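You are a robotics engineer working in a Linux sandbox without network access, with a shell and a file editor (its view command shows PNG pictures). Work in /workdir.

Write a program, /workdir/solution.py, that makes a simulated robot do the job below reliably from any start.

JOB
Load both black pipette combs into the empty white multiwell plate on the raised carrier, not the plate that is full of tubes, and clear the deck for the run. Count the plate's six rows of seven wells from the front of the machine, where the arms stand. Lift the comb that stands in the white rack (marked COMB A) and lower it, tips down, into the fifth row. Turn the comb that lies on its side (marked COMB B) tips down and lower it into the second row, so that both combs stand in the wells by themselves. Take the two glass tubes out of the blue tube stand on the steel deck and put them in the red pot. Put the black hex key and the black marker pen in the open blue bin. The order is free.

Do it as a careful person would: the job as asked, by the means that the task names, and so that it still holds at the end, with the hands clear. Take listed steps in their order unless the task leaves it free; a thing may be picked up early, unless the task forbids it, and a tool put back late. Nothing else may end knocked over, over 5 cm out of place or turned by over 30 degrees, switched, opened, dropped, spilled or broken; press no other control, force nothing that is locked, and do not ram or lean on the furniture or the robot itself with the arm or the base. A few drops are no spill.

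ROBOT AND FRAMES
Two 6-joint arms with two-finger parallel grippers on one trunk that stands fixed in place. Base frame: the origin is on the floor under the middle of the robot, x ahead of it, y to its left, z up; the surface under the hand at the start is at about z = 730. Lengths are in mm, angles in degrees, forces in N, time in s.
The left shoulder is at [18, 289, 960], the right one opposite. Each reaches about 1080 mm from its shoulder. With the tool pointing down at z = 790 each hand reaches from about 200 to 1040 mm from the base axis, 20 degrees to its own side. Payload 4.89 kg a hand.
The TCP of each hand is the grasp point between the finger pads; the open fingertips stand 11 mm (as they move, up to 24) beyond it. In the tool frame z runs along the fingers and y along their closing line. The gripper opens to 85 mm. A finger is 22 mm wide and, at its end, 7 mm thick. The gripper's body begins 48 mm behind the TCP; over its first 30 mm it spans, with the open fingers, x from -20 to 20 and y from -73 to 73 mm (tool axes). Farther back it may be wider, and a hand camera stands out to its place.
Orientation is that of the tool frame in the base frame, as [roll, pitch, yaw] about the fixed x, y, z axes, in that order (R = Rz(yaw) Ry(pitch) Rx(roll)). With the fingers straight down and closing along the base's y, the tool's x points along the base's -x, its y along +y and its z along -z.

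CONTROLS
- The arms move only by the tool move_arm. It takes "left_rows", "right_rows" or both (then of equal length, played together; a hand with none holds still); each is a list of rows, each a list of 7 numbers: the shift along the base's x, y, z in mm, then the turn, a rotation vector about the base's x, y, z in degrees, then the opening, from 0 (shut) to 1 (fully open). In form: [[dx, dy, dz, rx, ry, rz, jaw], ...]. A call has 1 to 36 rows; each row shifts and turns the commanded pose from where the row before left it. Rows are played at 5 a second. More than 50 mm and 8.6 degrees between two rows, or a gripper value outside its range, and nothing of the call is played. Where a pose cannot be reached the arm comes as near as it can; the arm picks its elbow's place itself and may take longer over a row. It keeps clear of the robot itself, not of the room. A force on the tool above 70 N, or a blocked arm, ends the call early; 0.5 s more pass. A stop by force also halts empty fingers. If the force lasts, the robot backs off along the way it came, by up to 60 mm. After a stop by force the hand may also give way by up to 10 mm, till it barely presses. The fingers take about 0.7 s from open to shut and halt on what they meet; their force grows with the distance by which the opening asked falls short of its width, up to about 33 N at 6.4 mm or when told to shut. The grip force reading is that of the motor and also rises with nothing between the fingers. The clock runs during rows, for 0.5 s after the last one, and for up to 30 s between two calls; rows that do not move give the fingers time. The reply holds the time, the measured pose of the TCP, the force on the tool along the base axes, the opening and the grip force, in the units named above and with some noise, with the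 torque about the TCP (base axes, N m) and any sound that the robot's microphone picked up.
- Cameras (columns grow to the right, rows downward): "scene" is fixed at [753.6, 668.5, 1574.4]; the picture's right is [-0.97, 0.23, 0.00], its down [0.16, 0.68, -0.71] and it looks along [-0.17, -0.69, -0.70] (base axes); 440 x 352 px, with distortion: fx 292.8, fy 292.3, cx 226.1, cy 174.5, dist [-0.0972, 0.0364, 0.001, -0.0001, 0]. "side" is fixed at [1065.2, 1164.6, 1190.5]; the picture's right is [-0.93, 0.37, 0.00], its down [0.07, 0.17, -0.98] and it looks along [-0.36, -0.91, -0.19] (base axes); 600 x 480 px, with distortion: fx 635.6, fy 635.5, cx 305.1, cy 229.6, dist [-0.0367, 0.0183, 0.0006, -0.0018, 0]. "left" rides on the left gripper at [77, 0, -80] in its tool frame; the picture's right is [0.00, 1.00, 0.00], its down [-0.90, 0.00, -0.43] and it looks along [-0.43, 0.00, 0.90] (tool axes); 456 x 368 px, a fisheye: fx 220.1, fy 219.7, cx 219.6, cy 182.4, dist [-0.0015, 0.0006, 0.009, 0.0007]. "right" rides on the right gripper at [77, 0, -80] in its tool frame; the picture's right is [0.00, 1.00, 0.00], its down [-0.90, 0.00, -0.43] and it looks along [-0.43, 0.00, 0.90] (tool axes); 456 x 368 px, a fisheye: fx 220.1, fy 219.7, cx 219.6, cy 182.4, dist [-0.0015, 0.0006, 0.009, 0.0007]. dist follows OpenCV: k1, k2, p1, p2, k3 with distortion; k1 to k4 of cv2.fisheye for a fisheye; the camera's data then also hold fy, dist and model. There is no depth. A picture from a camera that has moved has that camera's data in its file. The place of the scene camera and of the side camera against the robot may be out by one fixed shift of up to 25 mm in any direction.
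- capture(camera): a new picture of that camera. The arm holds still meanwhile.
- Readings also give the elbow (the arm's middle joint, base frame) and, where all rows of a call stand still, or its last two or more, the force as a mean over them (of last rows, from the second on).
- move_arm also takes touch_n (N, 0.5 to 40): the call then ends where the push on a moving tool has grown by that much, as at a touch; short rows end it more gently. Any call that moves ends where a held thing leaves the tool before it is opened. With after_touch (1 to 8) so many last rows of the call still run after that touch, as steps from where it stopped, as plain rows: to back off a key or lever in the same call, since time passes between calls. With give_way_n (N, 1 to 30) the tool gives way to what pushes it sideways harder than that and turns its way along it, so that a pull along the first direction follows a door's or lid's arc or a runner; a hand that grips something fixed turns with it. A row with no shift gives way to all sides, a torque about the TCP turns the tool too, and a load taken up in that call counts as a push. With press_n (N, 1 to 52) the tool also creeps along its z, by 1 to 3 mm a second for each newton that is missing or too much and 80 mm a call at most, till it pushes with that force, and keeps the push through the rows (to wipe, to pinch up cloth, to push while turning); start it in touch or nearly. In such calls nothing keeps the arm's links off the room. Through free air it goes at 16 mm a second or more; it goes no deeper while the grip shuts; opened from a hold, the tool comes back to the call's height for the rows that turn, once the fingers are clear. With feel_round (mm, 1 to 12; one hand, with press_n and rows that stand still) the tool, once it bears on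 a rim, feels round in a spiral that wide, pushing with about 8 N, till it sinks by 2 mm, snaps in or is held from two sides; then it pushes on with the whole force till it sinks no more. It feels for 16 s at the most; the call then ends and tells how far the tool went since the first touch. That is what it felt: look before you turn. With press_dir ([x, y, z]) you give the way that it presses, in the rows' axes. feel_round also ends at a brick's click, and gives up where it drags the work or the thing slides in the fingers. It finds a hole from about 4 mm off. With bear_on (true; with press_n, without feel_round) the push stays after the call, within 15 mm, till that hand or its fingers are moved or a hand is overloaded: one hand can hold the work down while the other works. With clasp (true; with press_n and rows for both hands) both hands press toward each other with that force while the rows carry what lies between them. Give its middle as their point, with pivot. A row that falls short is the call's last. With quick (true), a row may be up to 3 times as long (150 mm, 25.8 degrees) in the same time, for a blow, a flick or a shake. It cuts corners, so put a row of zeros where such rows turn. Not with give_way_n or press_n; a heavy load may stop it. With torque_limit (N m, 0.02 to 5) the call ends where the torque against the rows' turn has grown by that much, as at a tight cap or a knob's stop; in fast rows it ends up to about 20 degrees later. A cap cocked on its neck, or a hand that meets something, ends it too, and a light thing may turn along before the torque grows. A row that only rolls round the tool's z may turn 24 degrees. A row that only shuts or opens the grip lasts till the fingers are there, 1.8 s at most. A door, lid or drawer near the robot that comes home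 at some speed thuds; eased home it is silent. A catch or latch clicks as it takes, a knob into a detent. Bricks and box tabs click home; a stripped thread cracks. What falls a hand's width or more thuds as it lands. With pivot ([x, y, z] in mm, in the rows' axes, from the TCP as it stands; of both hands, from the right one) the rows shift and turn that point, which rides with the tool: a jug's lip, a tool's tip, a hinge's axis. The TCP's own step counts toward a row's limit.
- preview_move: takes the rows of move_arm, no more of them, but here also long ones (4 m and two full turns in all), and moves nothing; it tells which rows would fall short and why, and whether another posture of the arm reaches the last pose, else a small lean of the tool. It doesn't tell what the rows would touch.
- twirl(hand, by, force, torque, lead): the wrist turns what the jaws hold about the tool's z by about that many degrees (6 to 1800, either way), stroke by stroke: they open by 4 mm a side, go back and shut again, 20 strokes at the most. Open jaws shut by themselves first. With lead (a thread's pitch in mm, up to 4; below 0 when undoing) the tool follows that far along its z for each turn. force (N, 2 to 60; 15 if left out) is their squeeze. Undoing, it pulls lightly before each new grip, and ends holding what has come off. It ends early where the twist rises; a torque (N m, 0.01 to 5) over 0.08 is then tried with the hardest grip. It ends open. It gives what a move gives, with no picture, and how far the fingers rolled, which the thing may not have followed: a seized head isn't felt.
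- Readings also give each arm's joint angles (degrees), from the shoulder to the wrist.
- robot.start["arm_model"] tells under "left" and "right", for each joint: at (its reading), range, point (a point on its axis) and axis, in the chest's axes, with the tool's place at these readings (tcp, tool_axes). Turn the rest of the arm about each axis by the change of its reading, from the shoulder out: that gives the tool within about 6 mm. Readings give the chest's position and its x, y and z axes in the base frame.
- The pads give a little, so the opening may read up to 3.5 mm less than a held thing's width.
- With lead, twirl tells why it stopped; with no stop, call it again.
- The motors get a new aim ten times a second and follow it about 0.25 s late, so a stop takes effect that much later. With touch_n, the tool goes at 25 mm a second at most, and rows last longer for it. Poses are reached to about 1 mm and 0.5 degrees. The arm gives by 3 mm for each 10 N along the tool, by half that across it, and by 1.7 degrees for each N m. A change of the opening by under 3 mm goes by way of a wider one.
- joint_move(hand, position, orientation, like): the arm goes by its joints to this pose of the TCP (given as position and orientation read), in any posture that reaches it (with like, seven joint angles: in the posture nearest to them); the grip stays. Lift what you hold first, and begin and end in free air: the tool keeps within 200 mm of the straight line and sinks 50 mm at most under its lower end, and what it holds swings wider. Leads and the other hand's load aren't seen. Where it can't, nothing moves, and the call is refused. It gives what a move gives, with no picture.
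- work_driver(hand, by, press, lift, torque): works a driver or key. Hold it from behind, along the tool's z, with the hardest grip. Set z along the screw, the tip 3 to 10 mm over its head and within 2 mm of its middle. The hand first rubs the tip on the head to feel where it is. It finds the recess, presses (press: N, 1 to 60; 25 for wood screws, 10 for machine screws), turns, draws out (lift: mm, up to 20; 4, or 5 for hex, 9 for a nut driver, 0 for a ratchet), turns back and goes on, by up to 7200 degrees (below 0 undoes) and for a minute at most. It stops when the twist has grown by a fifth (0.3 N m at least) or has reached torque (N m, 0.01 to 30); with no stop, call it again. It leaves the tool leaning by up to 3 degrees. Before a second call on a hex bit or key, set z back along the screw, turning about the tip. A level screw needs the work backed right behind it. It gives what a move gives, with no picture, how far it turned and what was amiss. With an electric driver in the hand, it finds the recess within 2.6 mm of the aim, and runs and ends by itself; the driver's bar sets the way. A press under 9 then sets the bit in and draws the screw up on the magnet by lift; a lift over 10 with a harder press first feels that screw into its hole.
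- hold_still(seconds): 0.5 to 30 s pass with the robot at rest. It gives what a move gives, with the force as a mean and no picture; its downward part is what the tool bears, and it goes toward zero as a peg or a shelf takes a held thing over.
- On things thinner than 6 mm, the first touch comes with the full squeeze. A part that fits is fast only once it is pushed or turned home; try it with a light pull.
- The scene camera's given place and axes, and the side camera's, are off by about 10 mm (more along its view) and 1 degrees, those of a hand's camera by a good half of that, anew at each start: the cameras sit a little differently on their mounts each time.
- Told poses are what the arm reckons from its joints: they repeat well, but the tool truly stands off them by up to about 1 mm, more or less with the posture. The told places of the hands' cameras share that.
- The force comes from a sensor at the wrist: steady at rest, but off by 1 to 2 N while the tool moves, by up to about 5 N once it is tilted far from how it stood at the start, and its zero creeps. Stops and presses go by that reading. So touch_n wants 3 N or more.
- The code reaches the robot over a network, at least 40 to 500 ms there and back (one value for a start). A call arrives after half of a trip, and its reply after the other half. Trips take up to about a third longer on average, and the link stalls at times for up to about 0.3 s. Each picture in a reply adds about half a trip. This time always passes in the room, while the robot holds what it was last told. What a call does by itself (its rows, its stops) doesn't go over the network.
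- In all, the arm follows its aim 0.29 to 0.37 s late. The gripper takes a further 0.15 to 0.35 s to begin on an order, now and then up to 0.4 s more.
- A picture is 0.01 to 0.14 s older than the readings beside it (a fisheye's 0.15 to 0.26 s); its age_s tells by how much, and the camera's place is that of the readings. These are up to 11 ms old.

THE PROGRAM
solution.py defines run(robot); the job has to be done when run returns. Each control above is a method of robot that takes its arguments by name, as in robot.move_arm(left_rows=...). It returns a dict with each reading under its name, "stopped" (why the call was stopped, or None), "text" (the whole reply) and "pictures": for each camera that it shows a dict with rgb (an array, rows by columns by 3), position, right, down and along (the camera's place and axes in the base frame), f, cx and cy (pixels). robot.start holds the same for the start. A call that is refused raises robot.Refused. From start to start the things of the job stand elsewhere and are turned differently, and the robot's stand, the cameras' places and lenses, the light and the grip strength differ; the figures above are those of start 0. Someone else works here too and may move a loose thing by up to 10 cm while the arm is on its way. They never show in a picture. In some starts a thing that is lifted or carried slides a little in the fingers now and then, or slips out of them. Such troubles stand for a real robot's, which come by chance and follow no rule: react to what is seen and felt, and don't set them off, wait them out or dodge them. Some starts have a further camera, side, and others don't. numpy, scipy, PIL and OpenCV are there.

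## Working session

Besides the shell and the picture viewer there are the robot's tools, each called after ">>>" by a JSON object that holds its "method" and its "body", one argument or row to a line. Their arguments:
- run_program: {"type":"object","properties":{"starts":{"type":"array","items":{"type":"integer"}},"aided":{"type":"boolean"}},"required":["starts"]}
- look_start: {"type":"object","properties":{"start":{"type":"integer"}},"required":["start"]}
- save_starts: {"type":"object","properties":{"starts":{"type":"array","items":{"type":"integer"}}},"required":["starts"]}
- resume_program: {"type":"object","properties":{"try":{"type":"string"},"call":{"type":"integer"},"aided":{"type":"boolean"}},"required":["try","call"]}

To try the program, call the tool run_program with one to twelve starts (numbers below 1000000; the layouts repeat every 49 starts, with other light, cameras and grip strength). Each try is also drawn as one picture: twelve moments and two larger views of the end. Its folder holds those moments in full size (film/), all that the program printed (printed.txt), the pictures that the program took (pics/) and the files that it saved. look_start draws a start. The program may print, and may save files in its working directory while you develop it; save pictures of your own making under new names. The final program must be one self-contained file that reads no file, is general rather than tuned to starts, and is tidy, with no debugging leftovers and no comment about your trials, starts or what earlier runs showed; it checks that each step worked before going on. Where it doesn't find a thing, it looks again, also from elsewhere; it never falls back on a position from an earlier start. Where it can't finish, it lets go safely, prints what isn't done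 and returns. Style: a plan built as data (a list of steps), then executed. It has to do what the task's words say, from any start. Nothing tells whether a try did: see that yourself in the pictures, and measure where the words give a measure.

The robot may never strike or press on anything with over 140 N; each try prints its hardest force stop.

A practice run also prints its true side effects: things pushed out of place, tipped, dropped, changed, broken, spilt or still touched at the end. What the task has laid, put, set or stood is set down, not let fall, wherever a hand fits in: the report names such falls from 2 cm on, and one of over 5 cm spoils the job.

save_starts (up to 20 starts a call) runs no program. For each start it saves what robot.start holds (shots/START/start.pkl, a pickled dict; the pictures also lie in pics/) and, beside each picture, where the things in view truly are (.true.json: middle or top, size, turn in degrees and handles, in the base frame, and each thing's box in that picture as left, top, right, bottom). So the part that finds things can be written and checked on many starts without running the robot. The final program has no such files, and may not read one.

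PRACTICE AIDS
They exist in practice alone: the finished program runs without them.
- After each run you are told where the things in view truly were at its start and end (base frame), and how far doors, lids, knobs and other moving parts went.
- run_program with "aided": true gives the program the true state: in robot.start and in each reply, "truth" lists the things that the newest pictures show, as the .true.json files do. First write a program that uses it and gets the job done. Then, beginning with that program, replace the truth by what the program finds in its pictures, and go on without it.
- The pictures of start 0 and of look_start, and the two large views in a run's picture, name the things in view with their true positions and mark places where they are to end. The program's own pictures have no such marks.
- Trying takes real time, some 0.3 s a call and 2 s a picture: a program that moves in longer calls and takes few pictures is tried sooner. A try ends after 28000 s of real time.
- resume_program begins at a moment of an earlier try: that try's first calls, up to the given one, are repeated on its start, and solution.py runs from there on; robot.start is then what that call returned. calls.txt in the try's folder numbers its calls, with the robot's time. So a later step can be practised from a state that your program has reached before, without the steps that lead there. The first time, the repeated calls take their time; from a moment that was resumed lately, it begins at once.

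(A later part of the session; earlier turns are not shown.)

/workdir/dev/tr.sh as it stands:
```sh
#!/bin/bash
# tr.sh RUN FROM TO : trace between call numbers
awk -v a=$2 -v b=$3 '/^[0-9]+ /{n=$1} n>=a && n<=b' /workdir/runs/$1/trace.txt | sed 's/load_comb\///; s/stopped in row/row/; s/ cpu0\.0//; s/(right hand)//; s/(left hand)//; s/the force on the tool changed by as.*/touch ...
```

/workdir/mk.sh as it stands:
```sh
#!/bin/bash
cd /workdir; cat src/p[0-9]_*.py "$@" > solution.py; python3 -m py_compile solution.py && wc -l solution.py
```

```bash
cd /workdir; ls -ld --time-style=full-iso runs/027* runs/028* runs/029* runs/030* | awk '{print $7,$9}'; f(){ dev/tr.sh $1 $2 $3 170 | grep -v "accept\|spot:\|in_rack\|across_rack\|standing:" | sed 's/attempt\///; s/ T\[[^]]*\]//' | tail -n +${4:-1}; }; f 028_start104 1 22; echo; f 029_start100 1 16
```

```text
22:09:37.285853470 runs/027_start100
23:01:28.189984683 runs/027_start101
22:33:55.317914967 runs/027_start102
21:44:06.105788887 runs/027_start103
21:45:33.481792573 runs/027_start104
22:58:29.029977126 runs/027_start105
23:55:03.574120302 runs/028_start104
00:06:53.566150249 runs/029_start100
00:28:12.174204178 runs/030_start102
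1 t290 l locate/look_at/travel n17 -> [709.8 153.5 1018.7] F[-0.1 -1.1 0.3] gap0.0 g27.0
2 PIC0 left locate/look_at
      note: comb B [689.4 455.0 761.0] yaw105.7 z[0.999 -0.033 -0.0] ERR[-0.1 1.4 0.0] tyaw-92.0 tilt90/90.0 dyaw0.1 H[0.3 1.4 -0.5]
3 t324 l locate/look_closely/look_at/travel n12 -> [776.4 452.9 961.6] F[-0.7 -1.2 -0.6] gap0.0 g26.4
4 PIC1 left locate/look_closely/look_at
      note: comb B [689.1 453.7 761.0] yaw127.1 z[0.999 -0.033 -0.0] ERR[-0.5 0.0 0.0] tyaw-92.0 tilt90/90.0 dyaw0.1 H[-0.0 0.1 -0.5]
5 t330 l take_lying/slide_comb/approach/travel n7 -> [728.2 452.1 875.4] F[-1.2 -1.2 0.7] gap18.0 g0.0
6 PIC2 left take_lying/slide_comb/approach
      note: comb B [689.2 453.7 761.0] yaw132.2 z[0.999 -0.036 -0.0] ERR[-0.3 -0.1 0.0] tyaw-92.0 tilt90/90.0 dyaw-0.0 H[0.2 -0.3 -0.5]
7 t333 l take_lying/slide_comb/close_in/line n5 -> [728.4 452.0 825.3] F[-0.4 0.0 -0.1] gap18.0 g0.0
8 t336 l take_lying/slide_comb/close_in/feel n10 -> [728.7 452.2 779.4] F[0.9 -0.9 -0.1] gap17.2 g0.1 STOP row 10 : touch
9 t338 l take_lying/slide_comb/take/grip/stay n3 -> [728.6 452.2 779.4] F[0.4 -0.5 0.0] gap14.4 g15.9
      note: comb B None
10 t341 l take_lying/slide_comb/slide/carry n8 -> [703.0 402.5 779.3] F[0.0 0.0 -0.5] gap14.4 g16.1
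      note: comb B [663.6 404.1 760.9] yaw88.1 z[0.999 -0.036 -0.0] ERR[-25.9 -49.8 -0.1] tyaw-92.0 tilt90/90.0 dyaw-0.0 H[-25.4 -49.9 -0.6]
11 t342 l take_lying/slide_comb/slide/let_go/grip/stay n3 -> [703.0 402.4 779.4] F[-0.2 0.4 0.0] gap17.2 g0.0
12 t345 l take_lying/slide_comb/slide/let_go/line n8 -> [703.4 402.2 889.3] F[-0.6 -0.7 -0.4] gap18.0 g0.1
13 t348 l locate/look_closely/look_at/travel n7 -> [750.3 399.9 961.2] F[0.0 -0.3 0.1] gap18.0 g0.1
14 PIC3 left locate/look_closely/look_at
      note: comb B [662.7 403.8 762.8] yaw177.4 z[0.999 -0.032 -0.008] ERR[-0.9 -0.8 1.2] tyaw-92.0 tilt90/90.5 dyaw0.2 H[-0.5 -0.7 0.2]
15 t354 l take_lying/slide_comb/approach/travel n7 -> [799.4 400.0 855.4] F[0.0 -0.9 -0.1] gap44.8 g0.0
16 PIC4 left take_lying/slide_comb/approach
      note: comb B [663.1 404.0 763.2] yaw151.7 z[0.999 -0.032 -0.01] ERR[-0.6 -0.5 1.3] tyaw-92.0 tilt90/90.6 dyaw0.1 H[-0.2 -0.4 0.2]
17 t358 l take_lying/slide_comb/close_in/line n5 -> [799.8 400.2 805.7] F[-0.3 -0.4 0.3] gap44.8 g0.1
18 t360 l take_lying/slide_comb/close_in/feel n11 -> [798.5 400.1 754.4] F[-0.3 -1.4 0.3] gap44.8 g0.2
19 t362 l take_lying/slide_comb/close_in/trim n4 -> [798.0 399.1 755.9] F[-0.3 -0.9 0.1] gap44.8 g0.0
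20 t364 l take_lying/slide_comb/close_in/trim n4 -> [799.6 399.7 754.9] F[-0.1 -0.3 0.2] gap44.8 g0.0
21 t366 l take_lying/slide_comb/take/grip/stay n3 -> [799.5 399.7 755.1] F[-0.3 -0.6 0.6] gap24.8 g32.9
      note: comb B None
22 t370 l take_lying/slide_comb/slide/carry n14 -> [816.2 347.0 755.2] F[-0.2 -0.2 -0.4] gap24.8 g32.9
      note: comb B [699.9 418.6 762.5] yaw102.9 z[0.851 -0.525 -0.005] ERR[24.5 -25.6 1.1] tyaw-92.0 tilt90/90.3 dyaw-29.7 H[16.1 -54.8 0.3]

1 t208 r locate/use/park/travel n4 -> [742.8 129.0 1230.8] F[-1.8 0.5 -0.3] gap0.0 g20.1
2 t216 r locate/use/park/travel n34 -> [319.1 -599.8 1180.4] F[0.1 0.2 -0.3] gap0.0 g19.8
3 t223 l locate/look_at/travel n27 -> [723.5 135.7 1018.9] F[1.0 -0.1 0.3] gap85.2 g0.2
4 PIC0 left locate/look_at
      note: comb A [622.2 309.1 774.8] yaw0.1 z[-0.087 0.007 0.996] ERR[-215.8 96.7 94.8] tyaw-62.0 tilt99/5.0 dyaw-28.0 H[-266.5 71.2 170.7]
5 t256 l locate/look_closely/look_at/travel n10 -> [629.2 309.4 1068.0] F[0.9 -0.6 0.2] gap85.2 g0.1
6 PIC1 left locate/look_closely/look_at
      note: comb A [775.6 172.3 761.0] yaw-167.3 z[0.868 0.496 -0.0] ERR[4.5 -0.8 -10.0] tyaw-62.0 tilt99/90.0 dyaw1.8 H[4.2 2.8 -0.5]
7 t290 l take_lying/slide_comb/approach/travel n13 -> [881.9 232.5 855.9] F[0.1 -0.1 0.6] gap45.2 g0.1
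8 PIC2 left take_lying/slide_comb/approach
      note: comb A [771.0 177.7 782.0] yaw-130.8 z[0.88 0.452 -0.147] ERR[-0.3 -0.1 -0.6] tyaw-62.0 tilt99/98.4 dyaw-0.3 H[-0.6 0.0 0.2]
9 t294 l take_lying/slide_comb/approach/travel n6 -> [889.0 244.2 857.3] F[1.6 -0.8 0.1] gap45.2 g0.1
10 PIC3 left take_lying/slide_comb/approach
      note: comb A [771.4 177.9 782.9] yaw-131.4 z[0.878 0.449 -0.165] ERR[-0.0 -0.3 -1.2] tyaw-62.0 tilt99/99.5 dyaw-0.3 H[-0.5 -0.4 -1.4]
11 t298 l take_lying/slide_comb/close_in/line n5 -> [889.7 240.8 806.4] F[0.3 0.1 -0.9] gap45.2 g0.0
12 t301 l take_lying/slide_comb/close_in/feel n11 -> [890.2 239.4 755.7] F[0.9 -0.5 0.3] gap45.2 g0.2
13 t303 l take_lying/slide_comb/take/grip/stay n3 -> [890.2 239.4 755.8] F[0.5 -0.7 0.8] gap24.8 g25.2
      note: comb A None
14 t309 l take_lying/slide_comb/slide/carry n26 -> [819.0 286.9 756.3] F[1.5 -2.0 -0.2] gap24.8 g24.9
      note: comb A [700.5 354.4 761.1] yaw97.8 z[0.865 -0.501 -0.002] ERR[-70.9 101.1 -10.0] tyaw-62.0 tilt99/90.1 dyaw-58.1 H[-71.4 45.3 -0.6]
15 t311 l take_lying/slide_comb/slide/let_go/grip/stay n3 -> [819.0 287.0 756.3] F[0.5 -0.4 -0.2] gap45.2 g0.0
16 t314 l take_lying/slide_comb/slide/let_go/line n8 -> [806.2 295.1 864.6] F[0.6 -0.3 -0.7] gap45.2 g0.1
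```

```bash
cd /workdir && ./mk.sh && wc solution.py && grep -n -i -E "debug|trial|start [0-9]|TODO|XXX|truth|pickle|open\(" solution.py | head -30; python3 -m py_compile solution.py && echo ok
```

```text
2025 solution.py
 2025 12173 99596 solution.py
790:    def _toned(self, views, trials):
793:            return np.ones(len(trials))
794:        dark, light = (np.median([pick(view.grey, view.project(apply_each(trials, points))) for view in views], (0, 2))
798:    def agreement(self, views, trials, coarse):
800:        total, weight = np.zeros(len(trials)), 1.0
802:            scale = np.clip(np.round(2 * coarse * self.coarseness(view, trials[0])) / 2, 1.5, 8)
803:            rows, unseen = self.edges(view, trials[0], 2.5 * scale)
804:            pixels = view.project(apply_each(trials, rows[:, :3]))
805:            step, full = self._steps(view, rows, pixels, self._drawn(view, trials[0], rows)[1], scale)
808:        return total / weight * self._toned(views, trials)
844:                slopes = [((view.project(apply(trial, rows[:, :3])) - pixels) * outward).sum(1) / 0.05
845:                          for trial in nudged]
923:                trials = np.repeat([turn(Z, yaw + more) @ centred for more in fan], len(here), axis=0)
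924:                trials[:, :2, 3] += np.tile(here, (len(fan), 1))
925:                value = self.shape.agreement([view], trials, 1.0)
926:                best.append((value.max(), trials[value.argmax()]))
1244:                trials = np.array([self.rack @ placed(x, y, -heights.min(), yaw) @ attitude
1247:                value = COMB.shape.agreement([view], trials, 1.0)
1248:                guesses.append((value.max(), trials[value.argmax()]))
1918:    trials = moved(about @ turn(Z, bearing(held[:3, 0] @ pinch[:3, :3])) @ shift(-handle), moves, about)
1920:    for k in np.argsort(-COMB.shape.agreement([view], trials, 0.4)):
1923:    score, pose = best_fit(COMB.shape.search([view], trials[k], [2, 0.4, 2, 0.3, 2, 3], about) for k in starts)
ok
```

```bash
cd /workdir && wc src/*.py && cat src/p0_head.py src/p1_arm.py
```

```text
  140   544  4256 src/p0_head.py
  310  1750 14460 src/p1_arm.py
  218  1266 11195 src/p2_view.py
  196  1370 11107 src/p3_shape.py
  181  1339 10425 src/p4_things.py
  287  1811 15327 src/p5_cell.py
  693  4093 32826 src/p6_job.py
 2025 12173 99596 total
"""Load two pipette combs into the empty multiwell plate and clear the deck.

Lengths are in mm, angles in degrees, poses are 4x4 matrices in the base frame.
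Everything is found with the two hand cameras, which first calibrate themselves
on the wells of the plate and on the holes of the comb rack.
"""
import itertools

import cv2
import numpy as np
from scipy.optimize import least_squares
from scipy.spatial.transform import Rotation

DECK = 730.0
X, Y, Z = np.eye(3)


class Failed(Exception):
    """A step did not work out; it may be tried again."""


class Lost(Failed):
    """A thing has been searched for everywhere in vain."""


# ---------------------------------------------------------------- geometry

def shift(*xyz):
    pose = np.eye(4)
    pose[:3, 3] = np.hstack(xyz)
    return pose


def turn(axis, degrees=1.0):
    pose = np.eye(4)
    pose[:3, :3] = cv2.Rodrigues(np.radians(degrees) * np.asarray(axis, float))[0]
    return pose


def placed(x, y, z, yaw):
    return shift(x, y, z) @ turn(Z, yaw)


def inverse(pose):
    return np.linalg.inv(pose)


def apply(pose, points):
    return np.asarray(points, float) @ pose[:3, :3].T + pose[:3, 3]


def apply_each(poses, points):
    return np.asarray(points, float) @ poses[:, :3, :3].transpose(0, 2, 1) + poses[:, None, :3, 3]


def unit(vectors):
    return vectors / np.maximum(np.linalg.norm(vectors, axis=-1, keepdims=True), 1e-9)


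def bearing(vector):
    return float(np.degrees(np.arctan2(vector[1], vector[0])))


def angle_between(a, b):
    return float(np.degrees(np.arccos(np.clip(unit(a) @ unit(b), -1, 1))))


def tilt(pose):
    return angle_between(pose[:3, 2], Z)


def lifted(pose, height):
    return shift(0, 0, height) @ pose


def backed(pose, distance):
    return pose @ shift(0, 0, -distance)


def turned(pose, point, axis, degrees):
    """A pose after a turn about an axis through a point."""
    return shift(point) @ turn(axis, degrees) @ shift(-np.asarray(point)) @ pose


def change(a, b):
    """The shift and the rotation vector, in base axes, that lead from pose a to pose b."""
    rotation = Rotation.from_matrix(b[:3, :3] @ a[:3, :3].T)
    return np.r_[b[:3, 3] - a[:3, 3], rotation.as_rotvec(degrees=True)]


def apart(a, b):
    """Distance and angle between two poses."""
    step = change(a, b)
    return np.linalg.norm(step[:3]), np.linalg.norm(step[3:])


def blend(a, b, part):
    step = change(a, b) * part
    pose = turn(step[3:]) @ a
    pose[:3, 3] = a[:3, 3] + step[:3]
    return pose


def pointing(heading=0.0, lean=0.0, spin=0.0):
    """Tool orientation: fingers down, leaning toward a heading, spun about themselves."""
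    return turn(Z, heading) @ turn(Y, -lean) @ turn(Z, spin) @ turn(Y, 180)


def box_points(low, high, spacing):
    """Points on the faces of a box."""
    axes = [np.linspace(a, b, int(np.ceil(abs(b - a) / spacing)) + 1) for a, b in zip(low, high)]
    points = np.stack(np.meshgrid(*axes), -1).reshape(-1, 3)
    return points[(np.isclose(points, low) | np.isclose(points, high)).any(1)]


class Obstacle:
    """A box with rounded upright corners; with a wall thickness it is an open vessel."""

    def __init__(self, pose, low, high, corner=0.0, wall=None):
        low, high = np.array(low, float), np.array(high, float)
        self.into = inverse(pose @ shift((low + high) / 2))
        self.half, self.corner, self.wall = (high - low) / 2, corner, wall

    def distance(self, points):
        out = np.abs(apply(self.into, points)) - self.half
        flat = self._join(out[:, 0] + self.corner, out[:, 1] + self.corner) - self.corner
        if self.wall:
            flat = np.abs(flat + self.wall / 2) - self.wall / 2
        return self._join(flat, out[:, 2])

    @staticmethod
    def _join(a, b):
        return np.hypot(np.maximum(a, 0), np.maximum(b, 0)) + np.minimum(np.maximum(a, b), 0)

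    def hides(self, eye, points):
        """Which points lie behind or inside the box."""
        start, half = apply(self.into, eye), self.half - 0.2 * self.corner * (X + Y)
        run = apply(self.into, points) - start + 1e-9
        near, far = (-half - start) / run, (half - start) / run
        return np.minimum(near, far).max(1).clip(0) < np.maximum(near, far).min(1).clip(max=1)

# ---------------------------------------------------------------- the arms

OPEN = 85.0
LENS = np.array([77.0, 0.0, -80.0])
HAND_BALLS = np.array([[0, 0, -88, 38], [0, 0, -125, 46], [-46, 0, -99, 32],
                       [60, 0, -112, 15], [88, 0, -98, 27]], float)


def fingertip(gap):
    """How far the fingertips stand beyond the TCP at an opening."""
    return 24.0 - 13.0 * (gap / OPEN) ** 2.3


def hand_boxes(gap):
    """Pads, finger links and knuckles as (low, high) boxes in the tool frame."""
    tip, half = fingertip(gap), gap / 2
    boxes = [((-20, -61 - 0.28 * half, -95), (20, 61 + 0.28 * half, -58)),
             ((-20, -50 - 0.54 * half, -58), (20, 50 + 0.54 * half, tip - 59))]
    for side in (-1, 1):
        boxes.append(((-11, side * half, tip - 38), (11, side * (half + 8), tip)))
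        boxes.append(((-18, side * (half - 2), tip - 59), (18, side * (half + 32), tip - 38)))
    return boxes


def viewpoint(target, distance, orientation, down=14.0, aside=0.0):
    """The tool pose that shows a point at these angles from the tool's axis, clear of the fingers."""
    sight = unit(np.array([-np.tan(np.radians(down)), np.tan(np.radians(aside)), 1]))
    return shift(target) @ orientation @ shift(-LENS - distance * sight)


class Chain:
    """Kinematics of one arm."""

    def __init__(self, start, side):
        model = start["arm_model"][side]
        self.used = [i for i, axis in enumerate(model["axis"]) if np.any(axis)]
        chest = shift(start["chest position"])
        self.points = apply(chest, np.array(model["point"])[self.used])
        self.axes = unit(np.array(model["axis"])[self.used])
        self.rest = np.array(model["at"])[self.used]
        self.low, self.high = np.array(model["range"])[self.used].T + np.array([[6.0], [-6.0]])
        self.low[2], self.low[4], self.high[4] = 15.0, 25.0, 155.0          # clear of the singular postures
        self.tool = chest @ shift(model["tcp"])
        self.tool[:3, :3] = Rotation.from_matrix(np.array(model["tool_axes"]).T).as_matrix()
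        self.base = self.points[0]

    def forward(self, joints):
        """Tool pose, and a point and the axis of each joint."""
        pose, points, axes = np.eye(4), [], []
        for point, axis, angle in zip(self.points, self.axes, joints - self.rest):
            points.append(pose[:3, :3] @ point + pose[:3, 3])
            axes.append(pose[:3, :3] @ axis)
            step = turn(axis, angle)
            step[:3, 3] = point - step[:3, :3] @ point
            pose = pose @ step
        return pose @ self.tool, np.array(points), np.array(axes)

    def solve(self, goal, near=None):
        """Joint angles for a pose with the elbow up, or None; with near, those next to it."""
        joints, stalls, least = np.array(self.rest if near is None else near, float), 0, np.inf
        while stalls < 4:
            pose, points, axes = self.forward(joints)
            error = change(pose, goal) * np.r_[1, 1, 1, 3.5, 3.5, 3.5]
            miss = np.linalg.norm(error)
            stalls, least = stalls + (miss > 0.98 * least), min(least, miss)
            if miss < 0.2:
                if near is None:
                    joints[5] = (joints[5] + 180) % 360 - 180
                return joints if self.low[5] < joints[5] < self.high[5] else None
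            jacobian = np.r_[np.radians(np.cross(axes, pose[:3, 3] - points).T), 3.5 * axes.T]
            step = np.linalg.solve(jacobian.T @ jacobian + 0.005 * np.eye(6), jacobian.T @ error)
            joints += step * min(1.0, 25 / np.abs(step[:5]).max())
            joints[:5] = np.clip(joints[:5], self.low[:5], self.high[:5])
        return None

    def links(self, joints):
        """The tool pose, and balls (x, y, z, radius) that amply cover the arm up to the gripper."""
        pose, (_, shoulder, elbow, wrist1, wrist2, flange), _ = self.forward(joints)
        across, along = unit(wrist2 - wrist1), pose[:3, 2]
        wrist3 = flange - 100 * along
        rods = [(shoulder, elbow + 130 * across, 62, 6), (elbow, wrist1, 50, 9),
                (wrist1 - 25 * across, wrist2, 50, 5),
                (wrist2 + 0.25 * (wrist2 - wrist3), wrist3, 50, 4),
                (wrist3 - 25 * along, flange - 20 * along, 48, 4)]
        return pose, np.vstack([np.c_[np.linspace(a, b, n), np.full(n, r + 8)] for a, b, r, n in rods])


class Held:
    """A thing in the fingers: its pose in the tool frame, and its poses as it left its place."""

    def __init__(self, name, pose, width, way):
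        self.name, self.pose, self.width, self.way = name, pose, width, way
        self.free_at = 0.0                  # the tool's height at which it is free of where it is being put

    @property
    def points(self):
        return apply(self.pose, THINGS[self.name].points)


class Arm:
    """One arm with its gripper and camera. Free moves are checked against the known obstacles."""

    def __init__(self, cell, side):
        self.cell, self.side = cell, side
        self.chain = Chain(cell.reading, side)
        self.mount = np.zeros(6)            # where the camera sits, against its given place
        self.opening = OPEN                 # the opening last asked for
        self.held = None
        self._hands = {}

    def read(self, name):
        return np.array(self.cell.reading[f"{self.side}_{name}"], float)

    @property
    def pose(self):
        pose = shift(self.read("position"))
        pose[:3, :3] = Rotation.from_euler("xyz", self.read("orientation"), degrees=True).as_matrix()
        return pose

    @property
    def joints(self):
        return self.read("joint angles")[self.chain.used]

    @property
    def gap(self):
        return float(self.read("finger_gap"))

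    def heading(self, point):
        return bearing(np.asarray(point) - self.chain.base)

    def farther(self, pose, distance):
        """A pose as much farther from the arm's base."""
        return shift(distance * unit((pose[:3, 3] - self.chain.base) * (X + Y))) @ pose

    # -- planning

    def hand(self, gap):
        gap = round(gap)
        if gap not in self._hands:
            points = np.vstack([box_points(low, high, 11) for low, high in hand_boxes(gap)])
            self._hands[gap] = np.r_[np.c_[points, np.zeros(len(points))], HAND_BALLS]
        return self._hands[gap]

    def clearance(self, joints, gap=None, load=None, ignore=()):
        """Least distance of arm, hand and load from the obstacles and from the other arm.

        To ignore the deck or the carrier lets only the fingers and the load touch it.
        """
        pose, links = self.chain.links(joints)
        hand = self.hand(self.gap if gap is None else gap)
        load = self.held.points if load is None and self.held else load
        if load is not None:
            hand = np.r_[hand, np.c_[load, np.zeros(len(load))]]
        balls = np.r_[links, np.c_[apply(pose, hand[:, :3]), hand[:, 3]]]
        nearest = min(self.cell.distance(balls, ignore),
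                      self.cell.distance(balls[balls[:, 3] > 0], set(self.cell.obstacles) - {"deck", "carrier"}))
        other = self.cell.other(self)
        there, theirs = other.chain.links(other.joints)
        theirs = np.r_[theirs, [np.r_[apply(there, [10, 0, -60]), 100]]]
        ours = np.r_[links, [np.r_[apply(pose, [10, 0, -60]), 100]]]
        between = np.linalg.norm(ours[:, None, :3] - theirs[:, :3], axis=2) - ours[:, 3:] - theirs[:, 3]
        return min(nearest, between.min() - 20)

    def trace(self, poses, near=None):
        """Joint angles along straight lines through the poses, or None if one is out of reach."""
        path = [self.chain.solve(poses[0], near)]
        for a, b in zip(poses, poses[1:]):
            distance, angle = apart(a, b)
            count = int(max(distance / 25, angle / 8)) + 1
            for k in range(1, count + 1):
                if path[-1] is None:
                    return None
                path.append(self.chain.solve(blend(a, b, k / count), path[-1]))
        return None if path[-1] is None else path

    def room(self, poses, **options):
        """The least clearance along straight lines through the poses; -inf if out of reach."""
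        path = self.trace(poses)
        return -np.inf if path is None else min(self.clearance(q, **options) for q in path)

    def _route(self, goal):
        """Postures to pass through, each leg straight in the joints and clear of all obstacles."""
        start = self.joints
        ends = [self.clearance(start), self.clearance(goal)]

        def free(a, b, margin):
            count = int(np.abs((b - a) * [1, 1, 0.7, 0.4, 0.4, 0.2]).max() / 1.5) + 2
            for part in np.linspace(0, 1, count):
                joints = a + (b - a) * part
                need = min([margin] + [end - 2 + 1.5 * np.abs(joints - q).max()
                                       for end, q in zip(ends, (start, goal))])
                if self.clearance(joints) < need:
                    return False
            return True

        def raised(joints, height, pull):
            pose = self.chain.forward(joints)[0]
            inward = unit((self.chain.base - pose[:3, 3]) * [1, 1, 0])
            for more in (0, 50, 100, 170, 250):
                above = self.chain.solve(shift((pull + more) * inward + height * Z) @ pose, joints)
                if above is not None:
                    return above
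            return joints

        detours = ((70, 0), (30, 70), (150, 0), (120, 120), (250, 30), (250, 160), (350, 60))
        outs, ins = ([joints] + [raised(joints, *detour) for detour in detours] for joints in (start, goal))
        for margin in (20, 8, 2):
            firsts = [k for k, stop in enumerate(outs) if free(start, stop, margin)]
            lasts = [k for k, stop in enumerate(ins) if free(stop, goal, margin)]
            for first, last in sorted(itertools.product(firsts, lasts), key=sum):
                if free(outs[first], ins[last], margin):
                    return [outs[first]] * (first > 0) + [ins[last]] * (last > 0) + [goal]
        raise Failed(f"no free way for the {self.side} arm")

    # -- moving

    def _play(self, poses, settle=0, **options):
        """Play poses as rows. True if a touch that was asked for ended the move."""
        steps = [change(a, b) for a, b in zip([self.pose] + poses, poses)] + [np.zeros(6)] * settle
        rows = [[float(value) for value in step] + [self.opening / OPEN] for step in steps]
        for first in range(0, len(rows), 36):
            self.cell.reading = self.cell.robot.move_arm(
                **{f"{self.side}_rows": rows[first:first + 36]}, **options)
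            stopped = self.cell.reading["stopped"]
            if self.held and ("left the tool" in (stopped or "") or not self.grips(self.held.width)):
                held, self.held = self.held, None
                self.cell.lose(held.name, self.pose @ held.pose)
                raise Failed(f"the {held.name} slipped out of the fingers")
            if stopped and "as much as was asked" in stopped:
                return True
            if stopped:
                raise Failed(stopped)
        return False

    @staticmethod
    def _eased(curve, speed):
        """Poses along curve(0..1), at most speed mm a row, with a soft start and end."""
        marks = [curve(part) for part in np.linspace(0, 1, 9)]
        distance, angle = np.max([apart(a, b) for a, b in zip(marks, marks[1:])], axis=0) * 8
        count = int(max(distance / speed, angle / min(7.5, speed / 4))) + 3
        pace = np.minimum(np.minimum(np.arange(count), np.arange(count)[::-1]) + 0.5, 2.0)
        return [curve(part) for part in np.cumsum(pace) / pace.sum()]

    def follow(self, curve, speed, settle=0, **options):
        touched = self._play(self._eased(curve, speed), settle, **options)
        if not touched and apart(self.pose, curve(1.0))[0] > 8:
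            raise Failed(f"the {self.side} arm fell short")
        return touched

    def line(self, goal, speed=25.0, settle=0):
        start = self.pose
        self.follow(lambda part: blend(start, goal, part), speed, settle)

    def trim(self, goal):
        """Take out what is left between the tool and a pose close by."""
        for _ in range(2):
            distance, angle = apart(self.pose, goal)
            if distance < 1.1 and angle < 0.4:
                break
            self._play([blend(self.pose, goal, 0.5), goal], settle=2)

    def feel(self, goal, force=4.0, speed=4.0):
        """Go straight toward a pose until something is touched; True if it was."""
        start = self.pose
        distance, angle = apart(start, goal)
        count = int(max(distance / speed, angle / 2)) + 1
        return self._play([blend(start, goal, k / count) for k in range(1, count + 1)], touch_n=force)

    def travel(self, goal, settle=2):
        joints = self.chain.solve(goal)
        if joints is None:
            raise Failed(f"out of reach of the {self.side} arm")
        speed = 28.0 if self.held else 42.0
        route = self._route(joints)
        for count, stop in enumerate(route, 1):
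            start, last = self.joints, count == len(route)
            end = goal if last else self.chain.forward(stop)[0]
            self.follow(lambda part: end if part > 0.9999 else
                        self.chain.forward(start + (stop - start) * part)[0],
                        speed, settle * last)

    def stay(self):
        self._play([], settle=3)

    def grip(self, opening):
        self.opening = float(np.clip(opening, 0, OPEN))
        self.stay()

    def grips(self, width):
        """Whether the fingers are halted by a thing of about this width."""
        return max(width - 4.5, self.opening + 1.2) < self.gap < width + 4.0

    def press(self, depth):
        """Bear down on what is being touched, through the give of the arm."""
        self._play([lifted(self.pose, -depth / 2), lifted(self.pose, -depth)], settle=2)

    def look(self):
        picture = self.cell.robot.capture(camera=self.side)["pictures"][self.side]
        return View(picture, self.mount, self.pose, self.gap)

    def look_from(self, poses):
        """A picture from the first of these poses that can be reached, or None."""
        for pose in poses:
            joints = self.chain.solve(pose)
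            if joints is not None and self.clearance(joints) > 25:
                self.travel(pose)
                return self.look()
        return None
```

>>> {"method": "run_program", "body": {
  "starts": [200,201,202,203,204,205]
}}

```text
start 200: the program ran to its end; ended at 588 s after 188 calls; force stops 0; side effects: none; picture: runs/031_start200/film.png
truly, at the start (base frame, mm): pipette comb middle [650.0, 340.0, 815.0], turned -90.0 degrees; left plate fifth row top [926.0, -183.0, 964.0], turned -90.0 degrees; pipette comb middle [915.0, 91.0, 751.0], turned -82.0 degrees; left plate second row top [835.0, -183.0, 964.0], turned -90.0 degrees; glass tube middle [650.0, -236.0, 788.0], turned -90.0 degrees; reject pot middle [410.0, -397.0, 773.0], turned -19.0 degrees; glass tube middle [650.0, -308.0, 788.0], turned -90.0 degrees; hex key middle [584.0, -115.0, 732.0], turned -92.0 degrees; parts bin middle [463.0, 163.0, 792.0], turned -2.0 degrees; marker pen middle [406.0, -114.0, 739.0], turned -65.0 degrees
truly, at the end (base frame, mm): pipette comb middle [944.0, -184.0, 1043.0], turned -90.0 degrees; pipette comb middle [853.0, -183.0, 1043.0], turned -90.0 degrees; left plate second row top [836.0, -183.0, 964.0], turned -90.0 degrees; glass tube middle [434.0, -395.0, 778.0], turned -119.0 degrees; reject pot middle [410.0, -397.0, 773.0], turned -19.0 degrees; glass tube middle [386.0, -400.0, 778.0], turned -118.0 degrees; hex key middle [445.0, 151.0, 736.0], turned 86.0 degrees; parts bin middle [463.0, 163.0, 792.0], turned -2.0 degrees; marker pen middle [473.0, 160.0, 742.0], turned 87.0 degrees; spray bottle trigger middle [636.0, 802.0, 955.0], turned to -0.0 degrees (shut 0.0, open 20.0)
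truly, parts that move: spray bottle trigger turns from 0 (shut) to 20 (open) degrees: -0 at the start, -0 to -0 on the way, -0 at the end; plate carrier turns from 0 (shut) to 180 (open) degrees: 0 at the start, 0 to 0 on the way, -0 at the end; black feed screw turns from 0 (shut) to 360 (open) degrees: -0 at the start, -0 to -0 on the way, -0 at the end; digital scale tare button slides from 0 (shut) to 2 (open) mm: -0 at the start, -0 to -0 on the way, -0 at the end; lift column slides from 0 (shut) to 120 (open) mm: -0 at the start, -0 to -0 on the way, -0 at the end; far left machine door turns from 0 (shut) to 100 (open) degrees: 0 at the start, 0 to 0 on the way, 0 at the end; middle left machine door turns from 0 (shut) to 100 (open) degrees: 0 at the start, 0 to 0 on the way, 0 at the end
done: find the empty plate
done: find the rack
done: survey the deck
done: first tube into the pot
done: second tube into the pot
done: hex key into the bin
done: marker pen into the bin
done: comb A into the fifth row
done: comb B into the second row
done: comb A still in its row
done: left hand clear
done: right hand clear
the job is done

start 201: the program ran to its end; ended at 602 s after 207 calls; force stops 0; side effects: none; picture: runs/031_start201/film.png
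truly, at the start (base frame, mm): pipette comb middle [650.0, 340.0, 815.0], turned -90.0 degrees; left plate fifth row top [926.0, -183.0, 964.0], turned -90.0 degrees; pipette comb middle [915.0, 91.0, 751.0], turned -82.0 degrees; left plate second row top [836.0, -183.0, 964.0], turned -90.0 degrees; glass tube middle [650.0, -236.0, 788.0], turned -90.0 degrees; reject pot middle [408.0, -401.0, 773.0], turned 69.0 degrees; glass tube middle [650.0, -308.0, 788.0], turned -90.0 degrees; hex key middle [541.0, -37.0, 732.0], turned -32.0 degrees; parts bin middle [457.0, 181.0, 792.0], turned -60.0 degrees; marker pen middle [403.0, -123.0, 739.0], turned 49.0 degrees; glass tube middle [805.0, -350.0, 955.0], turned -90.0 degrees; glass tube middle [805.0, -378.0, 955.0], turned -90.0 degrees; glass tube middle [805.0, -407.0, 955.0], turned -90.0 degrees; glass tube middle [805.0, -435.0, 955.0], turned -90.0 degrees; glass tube middle [836.0, -350.0, 955.0], turned -90.0 degrees
truly, at the end (base frame, mm): pipette comb middle [944.0, -184.0, 1043.0], turned -90.0 degrees; pipette comb middle [853.0, -183.0, 1043.0], turned -90.0 degrees; left plate second row top [836.0, -184.0, 964.0], turned -90.0 degrees; glass tube middle [385.0, -403.0, 778.0], turned -118.0 degrees; reject pot middle [408.0, -401.0, 773.0], turned 69.0 degrees; glass tube middle [432.0, -404.0, 778.0], turned -120.0 degrees; hex key middle [436.0, 190.0, 736.0], turned 30.0 degrees; parts bin middle [457.0, 181.0, 792.0], turned -60.0 degrees; marker pen middle [457.0, 176.0, 743.0], turned 30.0 degrees; spray bottle trigger middle [636.0, 803.0, 955.0], turned to -0.0 degrees (shut 0.0, open 20.0)
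truly, parts that move: spray bottle trigger turns from 0 (shut) to 20 (open) degrees: -0 at the start, -0 to -0 on the way, -0 at the end; plate carrier turns from 0 (shut) to 180 (open) degrees: 0 at the start, 0 to 0 on the way, -0 at the end; black feed screw turns from 0 (shut) to 360 (open) degrees: -0 at the start, -0 to -0 on the way, -0 at the end; digital scale tare button slides from 0 (shut) to 2 (open) mm: -0 at the start, -0 to -0 on the way, -0 at the end; reset button slides from 0 (shut) to 4 (open) mm: -0 at the start, -0 to -0 on the way, -0 at the end; lift column slides from 0 (shut) to 120 (open) mm: -0 at the start, -0 to -0 on the way, -0 at the end; middle left machine door turns from 0 (shut) to 100 (open) degrees: 0 at the start, 0 to 0 on the way, 0 at the end; far left machine door turns from 0 (shut) to 100 (open) degrees: 0 at the start, 0 to 0 on the way, 0 at the end
done: find the empty plate
done: find the rack
done: survey the deck
done: first tube into the pot
done: second tube into the pot
done: hex key into the bin
marker pen into the bin: the pen slipped out of the fingers
done: marker pen into the bin
done: comb A into the fifth row
done: comb B into the second row
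done: comb A still in its row
done: left hand clear
done: right hand clear
the job is done

start 202: the program ran to its end; ended at 608 s after 201 calls; force stops 0; side effects: none; picture: runs/031_start202/film.png
truly, at the start (base frame, mm): pipette comb middle [550.0, 390.0, 815.0], turned -90.0 degrees; left plate fifth row top [826.0, -133.0, 964.0], turned -90.0 degrees; pipette comb middle [815.0, 141.0, 751.0], turned -82.0 degrees; left plate second row top [736.0, -133.0, 964.0], turned -90.0 degrees; glass tube middle [550.0, -186.0, 788.0], turned -90.0 degrees; reject pot middle [299.0, -264.0, 773.0], turned -13.0 degrees; glass tube middle [550.0, -258.0, 788.0], turned -90.0 degrees; hex key middle [583.0, 11.0, 732.0], turned 31.0 degrees; parts bin middle [336.0, 197.0, 792.0], turned 99.0 degrees; marker pen middle [294.0, -115.0, 739.0], turned 59.0 degrees
truly, at the end (base frame, mm): pipette comb middle [844.0, -133.0, 1043.0], turned -90.0 degrees; left plate fifth row top [827.0, -133.0, 964.0], turned -90.0 degrees; pipette comb middle [753.0, -133.0, 1043.0], turned -90.0 degrees; left plate second row top [736.0, -133.0, 964.0], turned -90.0 degrees; glass tube middle [288.0, -242.0, 778.0], turned -178.0 degrees; reject pot middle [299.0, -264.0, 773.0], turned -13.0 degrees; glass tube middle [323.0, -267.0, 778.0], turned -122.0 degrees; hex key middle [352.0, 183.0, 736.0], turned -172.0 degrees; parts bin middle [336.0, 197.0, 792.0], turned 99.0 degrees; marker pen middle [338.0, 199.0, 748.0], turned -171.0 degrees
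truly, parts that move: spray bottle trigger turns from 0 (shut) to 20 (open) degrees: -0 at the start, -0 to -0 on the way, -0 at the end; plate carrier turns from 0 (shut) to 180 (open) degrees: 0 at the start, 0 to 0 on the way, -0 at the end; black feed screw turns from 0 (shut) to 360 (open) degrees: -0 at the start, -0 to -0 on the way, -0 at the end; digital scale tare button slides from 0 (shut) to 2 (open) mm: -0 at the start, -0 to -0 on the way, -0 at the end; middle left machine door turns from 0 (shut) to 100 (open) degrees: 0 at the start, 0 to 0 on the way, 0 at the end; lift column slides from 0 (shut) to 120 (open) mm: -0 at the start, -0 to -0 on the way, -0 at the end
done: find the empty plate
done: find the rack
done: survey the deck
done: first tube into the pot
done: second tube into the pot
done: hex key into the bin
done: marker pen into the bin
done: comb A into the fifth row
done: comb B into the second row
done: comb A still in its row
done: left hand clear
done: right hand clear
the job is done

start 203: the program ran to its end; ended at 597 s after 207 calls; force stops 0; side effects: none; picture: runs/031_start203/film.png
truly, at the start (base frame, mm): pipette comb middle [550.0, 340.0, 815.0], turned -90.0 degrees; left plate fifth row top [826.0, -183.0, 964.0], turned -90.0 degrees; pipette comb middle [815.0, 91.0, 751.0], turned -82.0 degrees; left plate second row top [736.0, -183.0, 964.0], turned -90.0 degrees; glass tube middle [550.0, -236.0, 788.0], turned -90.0 degrees; reject pot middle [438.0, -305.0, 773.0], turned -30.0 degrees; glass tube middle [550.0, -308.0, 788.0], turned -90.0 degrees; hex key middle [553.0, -75.0, 732.0], turned 42.0 degrees; parts bin middle [346.0, 113.0, 792.0], turned -83.0 degrees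; marker pen middle [320.0, -164.0, 739.0], turned -21.0 degrees; glass tube middle [705.0, -350.0, 955.0], turned -90.0 degrees; glass tube middle [705.0, -378.0, 955.0], turned -90.0 degrees; glass tube middle [705.0, -407.0, 955.0], turned -90.0 degrees; glass tube middle [736.0, -350.0, 955.0], turned -90.0 degrees; glass tube middle [705.0, -435.0, 955.0], turned -90.0 degrees; glass tube middle [736.0, -378.0, 955.0], turned -90.0 degrees
truly, at the end (base frame, mm): pipette comb middle [844.0, -182.0, 1043.0], turned -90.0 degrees; left plate fifth row top [827.0, -182.0, 964.0], turned -90.0 degrees; pipette comb middle [753.0, -182.0, 1043.0], turned -90.0 degrees; left plate second row top [736.0, -182.0, 964.0], turned -90.0 degrees; glass tube middle [414.0, -304.0, 778.0], turned -121.0 degrees; reject pot middle [438.0, -305.0, 773.0], turned -30.0 degrees; glass tube middle [462.0, -306.0, 778.0], turned -119.0 degrees; hex key middle [331.0, 128.0, 736.0], turned 6.0 degrees; parts bin middle [346.0, 113.0, 792.0], turned -83.0 degrees; marker pen middle [343.0, 112.0, 748.0], turned 7.0 degrees; spray bottle trigger middle [536.0, 803.0, 955.0], turned to -0.0 degrees (shut 0.0, open 20.0); glass tube middle [705.0, -520.0, 955.0], turned -90.0 degrees
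truly, parts that move: plate carrier turns from 0 (shut) to 180 (open) degrees: 0 at the start, 0 to 0 on the way, -0 at the end; spray bottle trigger turns from 0 (shut) to 20 (open) degrees: -0 at the start, -0 to -0 on the way, -0 at the end; black feed screw turns from 0 (shut) to 360 (open) degrees: -0 at the start, -0 to -0 on the way, -0 at the end; digital scale tare button slides from 0 (shut) to 2 (open) mm: -0 at the start, -0 to -0 on the way, -0 at the end; lift column slides from 0 (shut) to 120 (open) mm: -0 at the start, -0 to -0 on the way, -0 at the end; middle left machine door turns from 0 (shut) to 100 (open) degrees: 0 at the start, 0 to 0 on the way, 0 at the end
done: find the empty plate
done: find the rack
done: survey the deck
done: first tube into the pot
done: second tube into the pot
done: hex key into the bin
done: marker pen into the bin
done: comb A into the fifth row
done: comb B into the second row
done: comb A still in its row
done: left hand clear
done: right hand clear
the job is done

start 204: the program ran to its end; ended at 584 s after 209 calls; force stops 0; side effects: none; picture: runs/031_start204/film.png
truly, at the start (base frame, mm): pipette comb middle [600.0, 290.0, 815.0], turned -90.0 degrees; left plate fifth row top [876.0, -233.0, 964.0], turned -90.0 degrees; pipette comb middle [865.0, 41.0, 751.0], turned -82.0 degrees; left plate second row top [785.0, -233.0, 964.0], turned -90.0 degrees; glass tube middle [600.0, -286.0, 788.0], turned -90.0 degrees; reject pot middle [419.0, -472.0, 773.0], turned 165.0 degrees; glass tube middle [600.0, -358.0, 788.0], turned -90.0 degrees; hex key middle [652.0, -153.0, 732.0], turned 107.0 degrees; parts bin middle [399.0, 99.0, 792.0], turned 34.0 degrees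; marker pen middle [421.0, -167.0, 739.0], turned 27.0 degrees; glass tube middle [755.0, -400.0, 955.0], turned -90.0 degrees; glass tube middle [755.0, -428.0, 955.0], turned -90.0 degrees; glass tube middle [755.0, -457.0, 955.0], turned -90.0 degrees; glass tube middle [785.0, -400.0, 955.0], turned -90.0 degrees; glass tube middle [786.0, -429.0, 955.0], turned -90.0 degrees; glass tube middle [755.0, -485.0, 955.0], turned -90.0 degrees
truly, at the end (base frame, mm): pipette comb middle [894.0, -233.0, 1043.0], turned -90.0 degrees; pipette comb middle [803.0, -233.0, 1043.0], turned -90.0 degrees; left plate second row top [786.0, -233.0, 964.0], turned -90.0 degrees; glass tube middle [395.0, -474.0, 778.0], turned -119.0 degrees; reject pot middle [419.0, -472.0, 773.0], turned 165.0 degrees; glass tube middle [443.0, -472.0, 778.0], turned -119.0 degrees; hex key middle [391.0, 81.0, 736.0], turned 123.0 degrees; parts bin middle [399.0, 99.0, 792.0], turned 34.0 degrees; marker pen middle [401.0, 97.0, 748.0], turned 124.0 degrees; spray bottle trigger middle [586.0, 752.0, 955.0], turned to -0.0 degrees (shut 0.0, open 20.0)
truly, parts that move: plate carrier turns from 0 (shut) to 180 (open) degrees: 0 at the start, 0 to 0 on the way, -0 at the end; spray bottle trigger turns from 0 (shut) to 20 (open) degrees: -0 at the start, -0 to -0 on the way, -0 at the end; digital scale tare button slides from 0 (shut) to 2 (open) mm: -0 at the start, -0 to -0 on the way, -0 at the end; black feed screw turns from 0 (shut) to 360 (open) degrees: -0 at the start, -0 to -0 on the way, -0 at the end; lift column slides from 0 (shut) to 120 (open) mm: -0 at the start, -0 to -0 on the way, -0 at the end; far left machine door turns from 0 (shut) to 100 (open) degrees: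 0 at the start, 0 to 0 on the way, 0 at the end; middle left machine door turns from 0 (shut) to 100 (open) degrees: 0 at the start, 0 to 0 on the way, 0 at the end
done: find the empty plate
done: find the rack
done: survey the deck
done: first tube into the pot
done: second tube into the pot
done: hex key into the bin
done: marker pen into the bin
done: comb A into the fifth row
comb B into the second row: the fingers missed the comb B
done: comb B into the second row
done: comb A still in its row
done: left hand clear
done: right hand clear
the job is done

start 205: the program ran to its end; ended at 639 s after 235 calls; force stops 0; side effects: none; picture: runs/031_start205/film.png
truly, at the start (base frame, mm): pipette comb middle [600.0, 390.0, 815.0], turned -90.0 degrees; left plate fifth row top [876.0, -133.0, 964.0], turned -90.0 degrees; pipette comb middle [865.0, 141.0, 751.0], turned -82.0 degrees; left plate second row top [785.0, -133.0, 964.0], turned -90.0 degrees; glass tube middle [600.0, -186.0, 788.0], turned -90.0 degrees; reject pot middle [352.0, -386.0, 773.0], turned 53.0 degrees; glass tube middle [600.0, -258.0, 788.0], turned -90.0 degrees; hex key middle [632.0, -95.0, 732.0], turned 58.0 degrees; parts bin middle [399.0, 193.0, 792.0], turned 45.0 degrees; marker pen middle [351.0, -138.0, 739.0], turned 112.0 degrees; glass tube middle [755.0, -328.0, 955.0], turned -90.0 degrees; glass tube middle [755.0, -300.0, 955.0], turned -90.0 degrees; glass tube middle [755.0, -357.0, 955.0], turned -90.0 degrees; glass tube middle [755.0, -385.0, 955.0], turned -90.0 degrees; glass tube middle [755.0, -414.0, 955.0], turned -90.0 degrees; glass tube middle [755.0, -442.0, 955.0], turned -90.0 degrees
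truly, at the end (base frame, mm): pipette comb middle [894.0, -133.0, 1043.0], turned -90.0 degrees; pipette comb middle [803.0, -133.0, 1043.0], turned -90.0 degrees; left plate second row top [786.0, -133.0, 964.0], turned -90.0 degrees; glass tube middle [338.0, -406.0, 778.0], turned -58.0 degrees; reject pot middle [352.0, -386.0, 773.0], turned 53.0 degrees; glass tube middle [376.0, -385.0, 778.0], turned -118.0 degrees; hex key middle [397.0, 173.0, 736.0], turned 134.0 degrees; parts bin middle [399.0, 193.0, 792.0], turned 45.0 degrees; marker pen middle [402.0, 192.0, 748.0], turned 135.0 degrees
truly, parts that move: plate carrier turns from 0 (shut) to 180 (open) degrees: 0 at the start, 0 to 0 on the way, -0 at the end; spray bottle trigger turns from 0 (shut) to 20 (open) degrees: -0 at the start, -0 to -0 on the way, -0 at the end; black feed screw turns from 0 (shut) to 360 (open) degrees: -0 at the start, -0 to -0 on the way, -0 at the end; digital scale tare button slides from 0 (shut) to 2 (open) mm: -0 at the start, -0 to -0 on the way, -0 at the end; reset button slides from 0 (shut) to 4 (open) mm: -0 at the start, -0 to -0 on the way, -0 at the end; lift column slides from 0 (shut) to 120 (open) mm: -0 at the start, -0 to -0 on the way, -0 at the end; far left machine door turns from 0 (shut) to 100 (open) degrees: 0 at the start, 0 to 0 on the way, 0 at the end; middle left machine door turns from 0 (shut) to 100 (open) degrees: 0 at the start, 0 to 0 on the way, 0 at the end
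done: find the empty plate
done: find the rack
done: survey the deck
done: first tube into the pot
done: second tube into the pot
hex key into the bin: the key slipped out of the fingers
hex key into the bin: the fingers missed the key
hex key into the bin: the key slipped out of the fingers
right arm: stopped in row 4 (right hand): the held thing left the tool; the commanded pose is now the measured one
done: hex key into the bin
done: marker pen into the bin
done: comb A into the fifth row
done: comb B into the second row
done: comb A still in its row
done: left hand clear
done: right hand clear
the job is done
```

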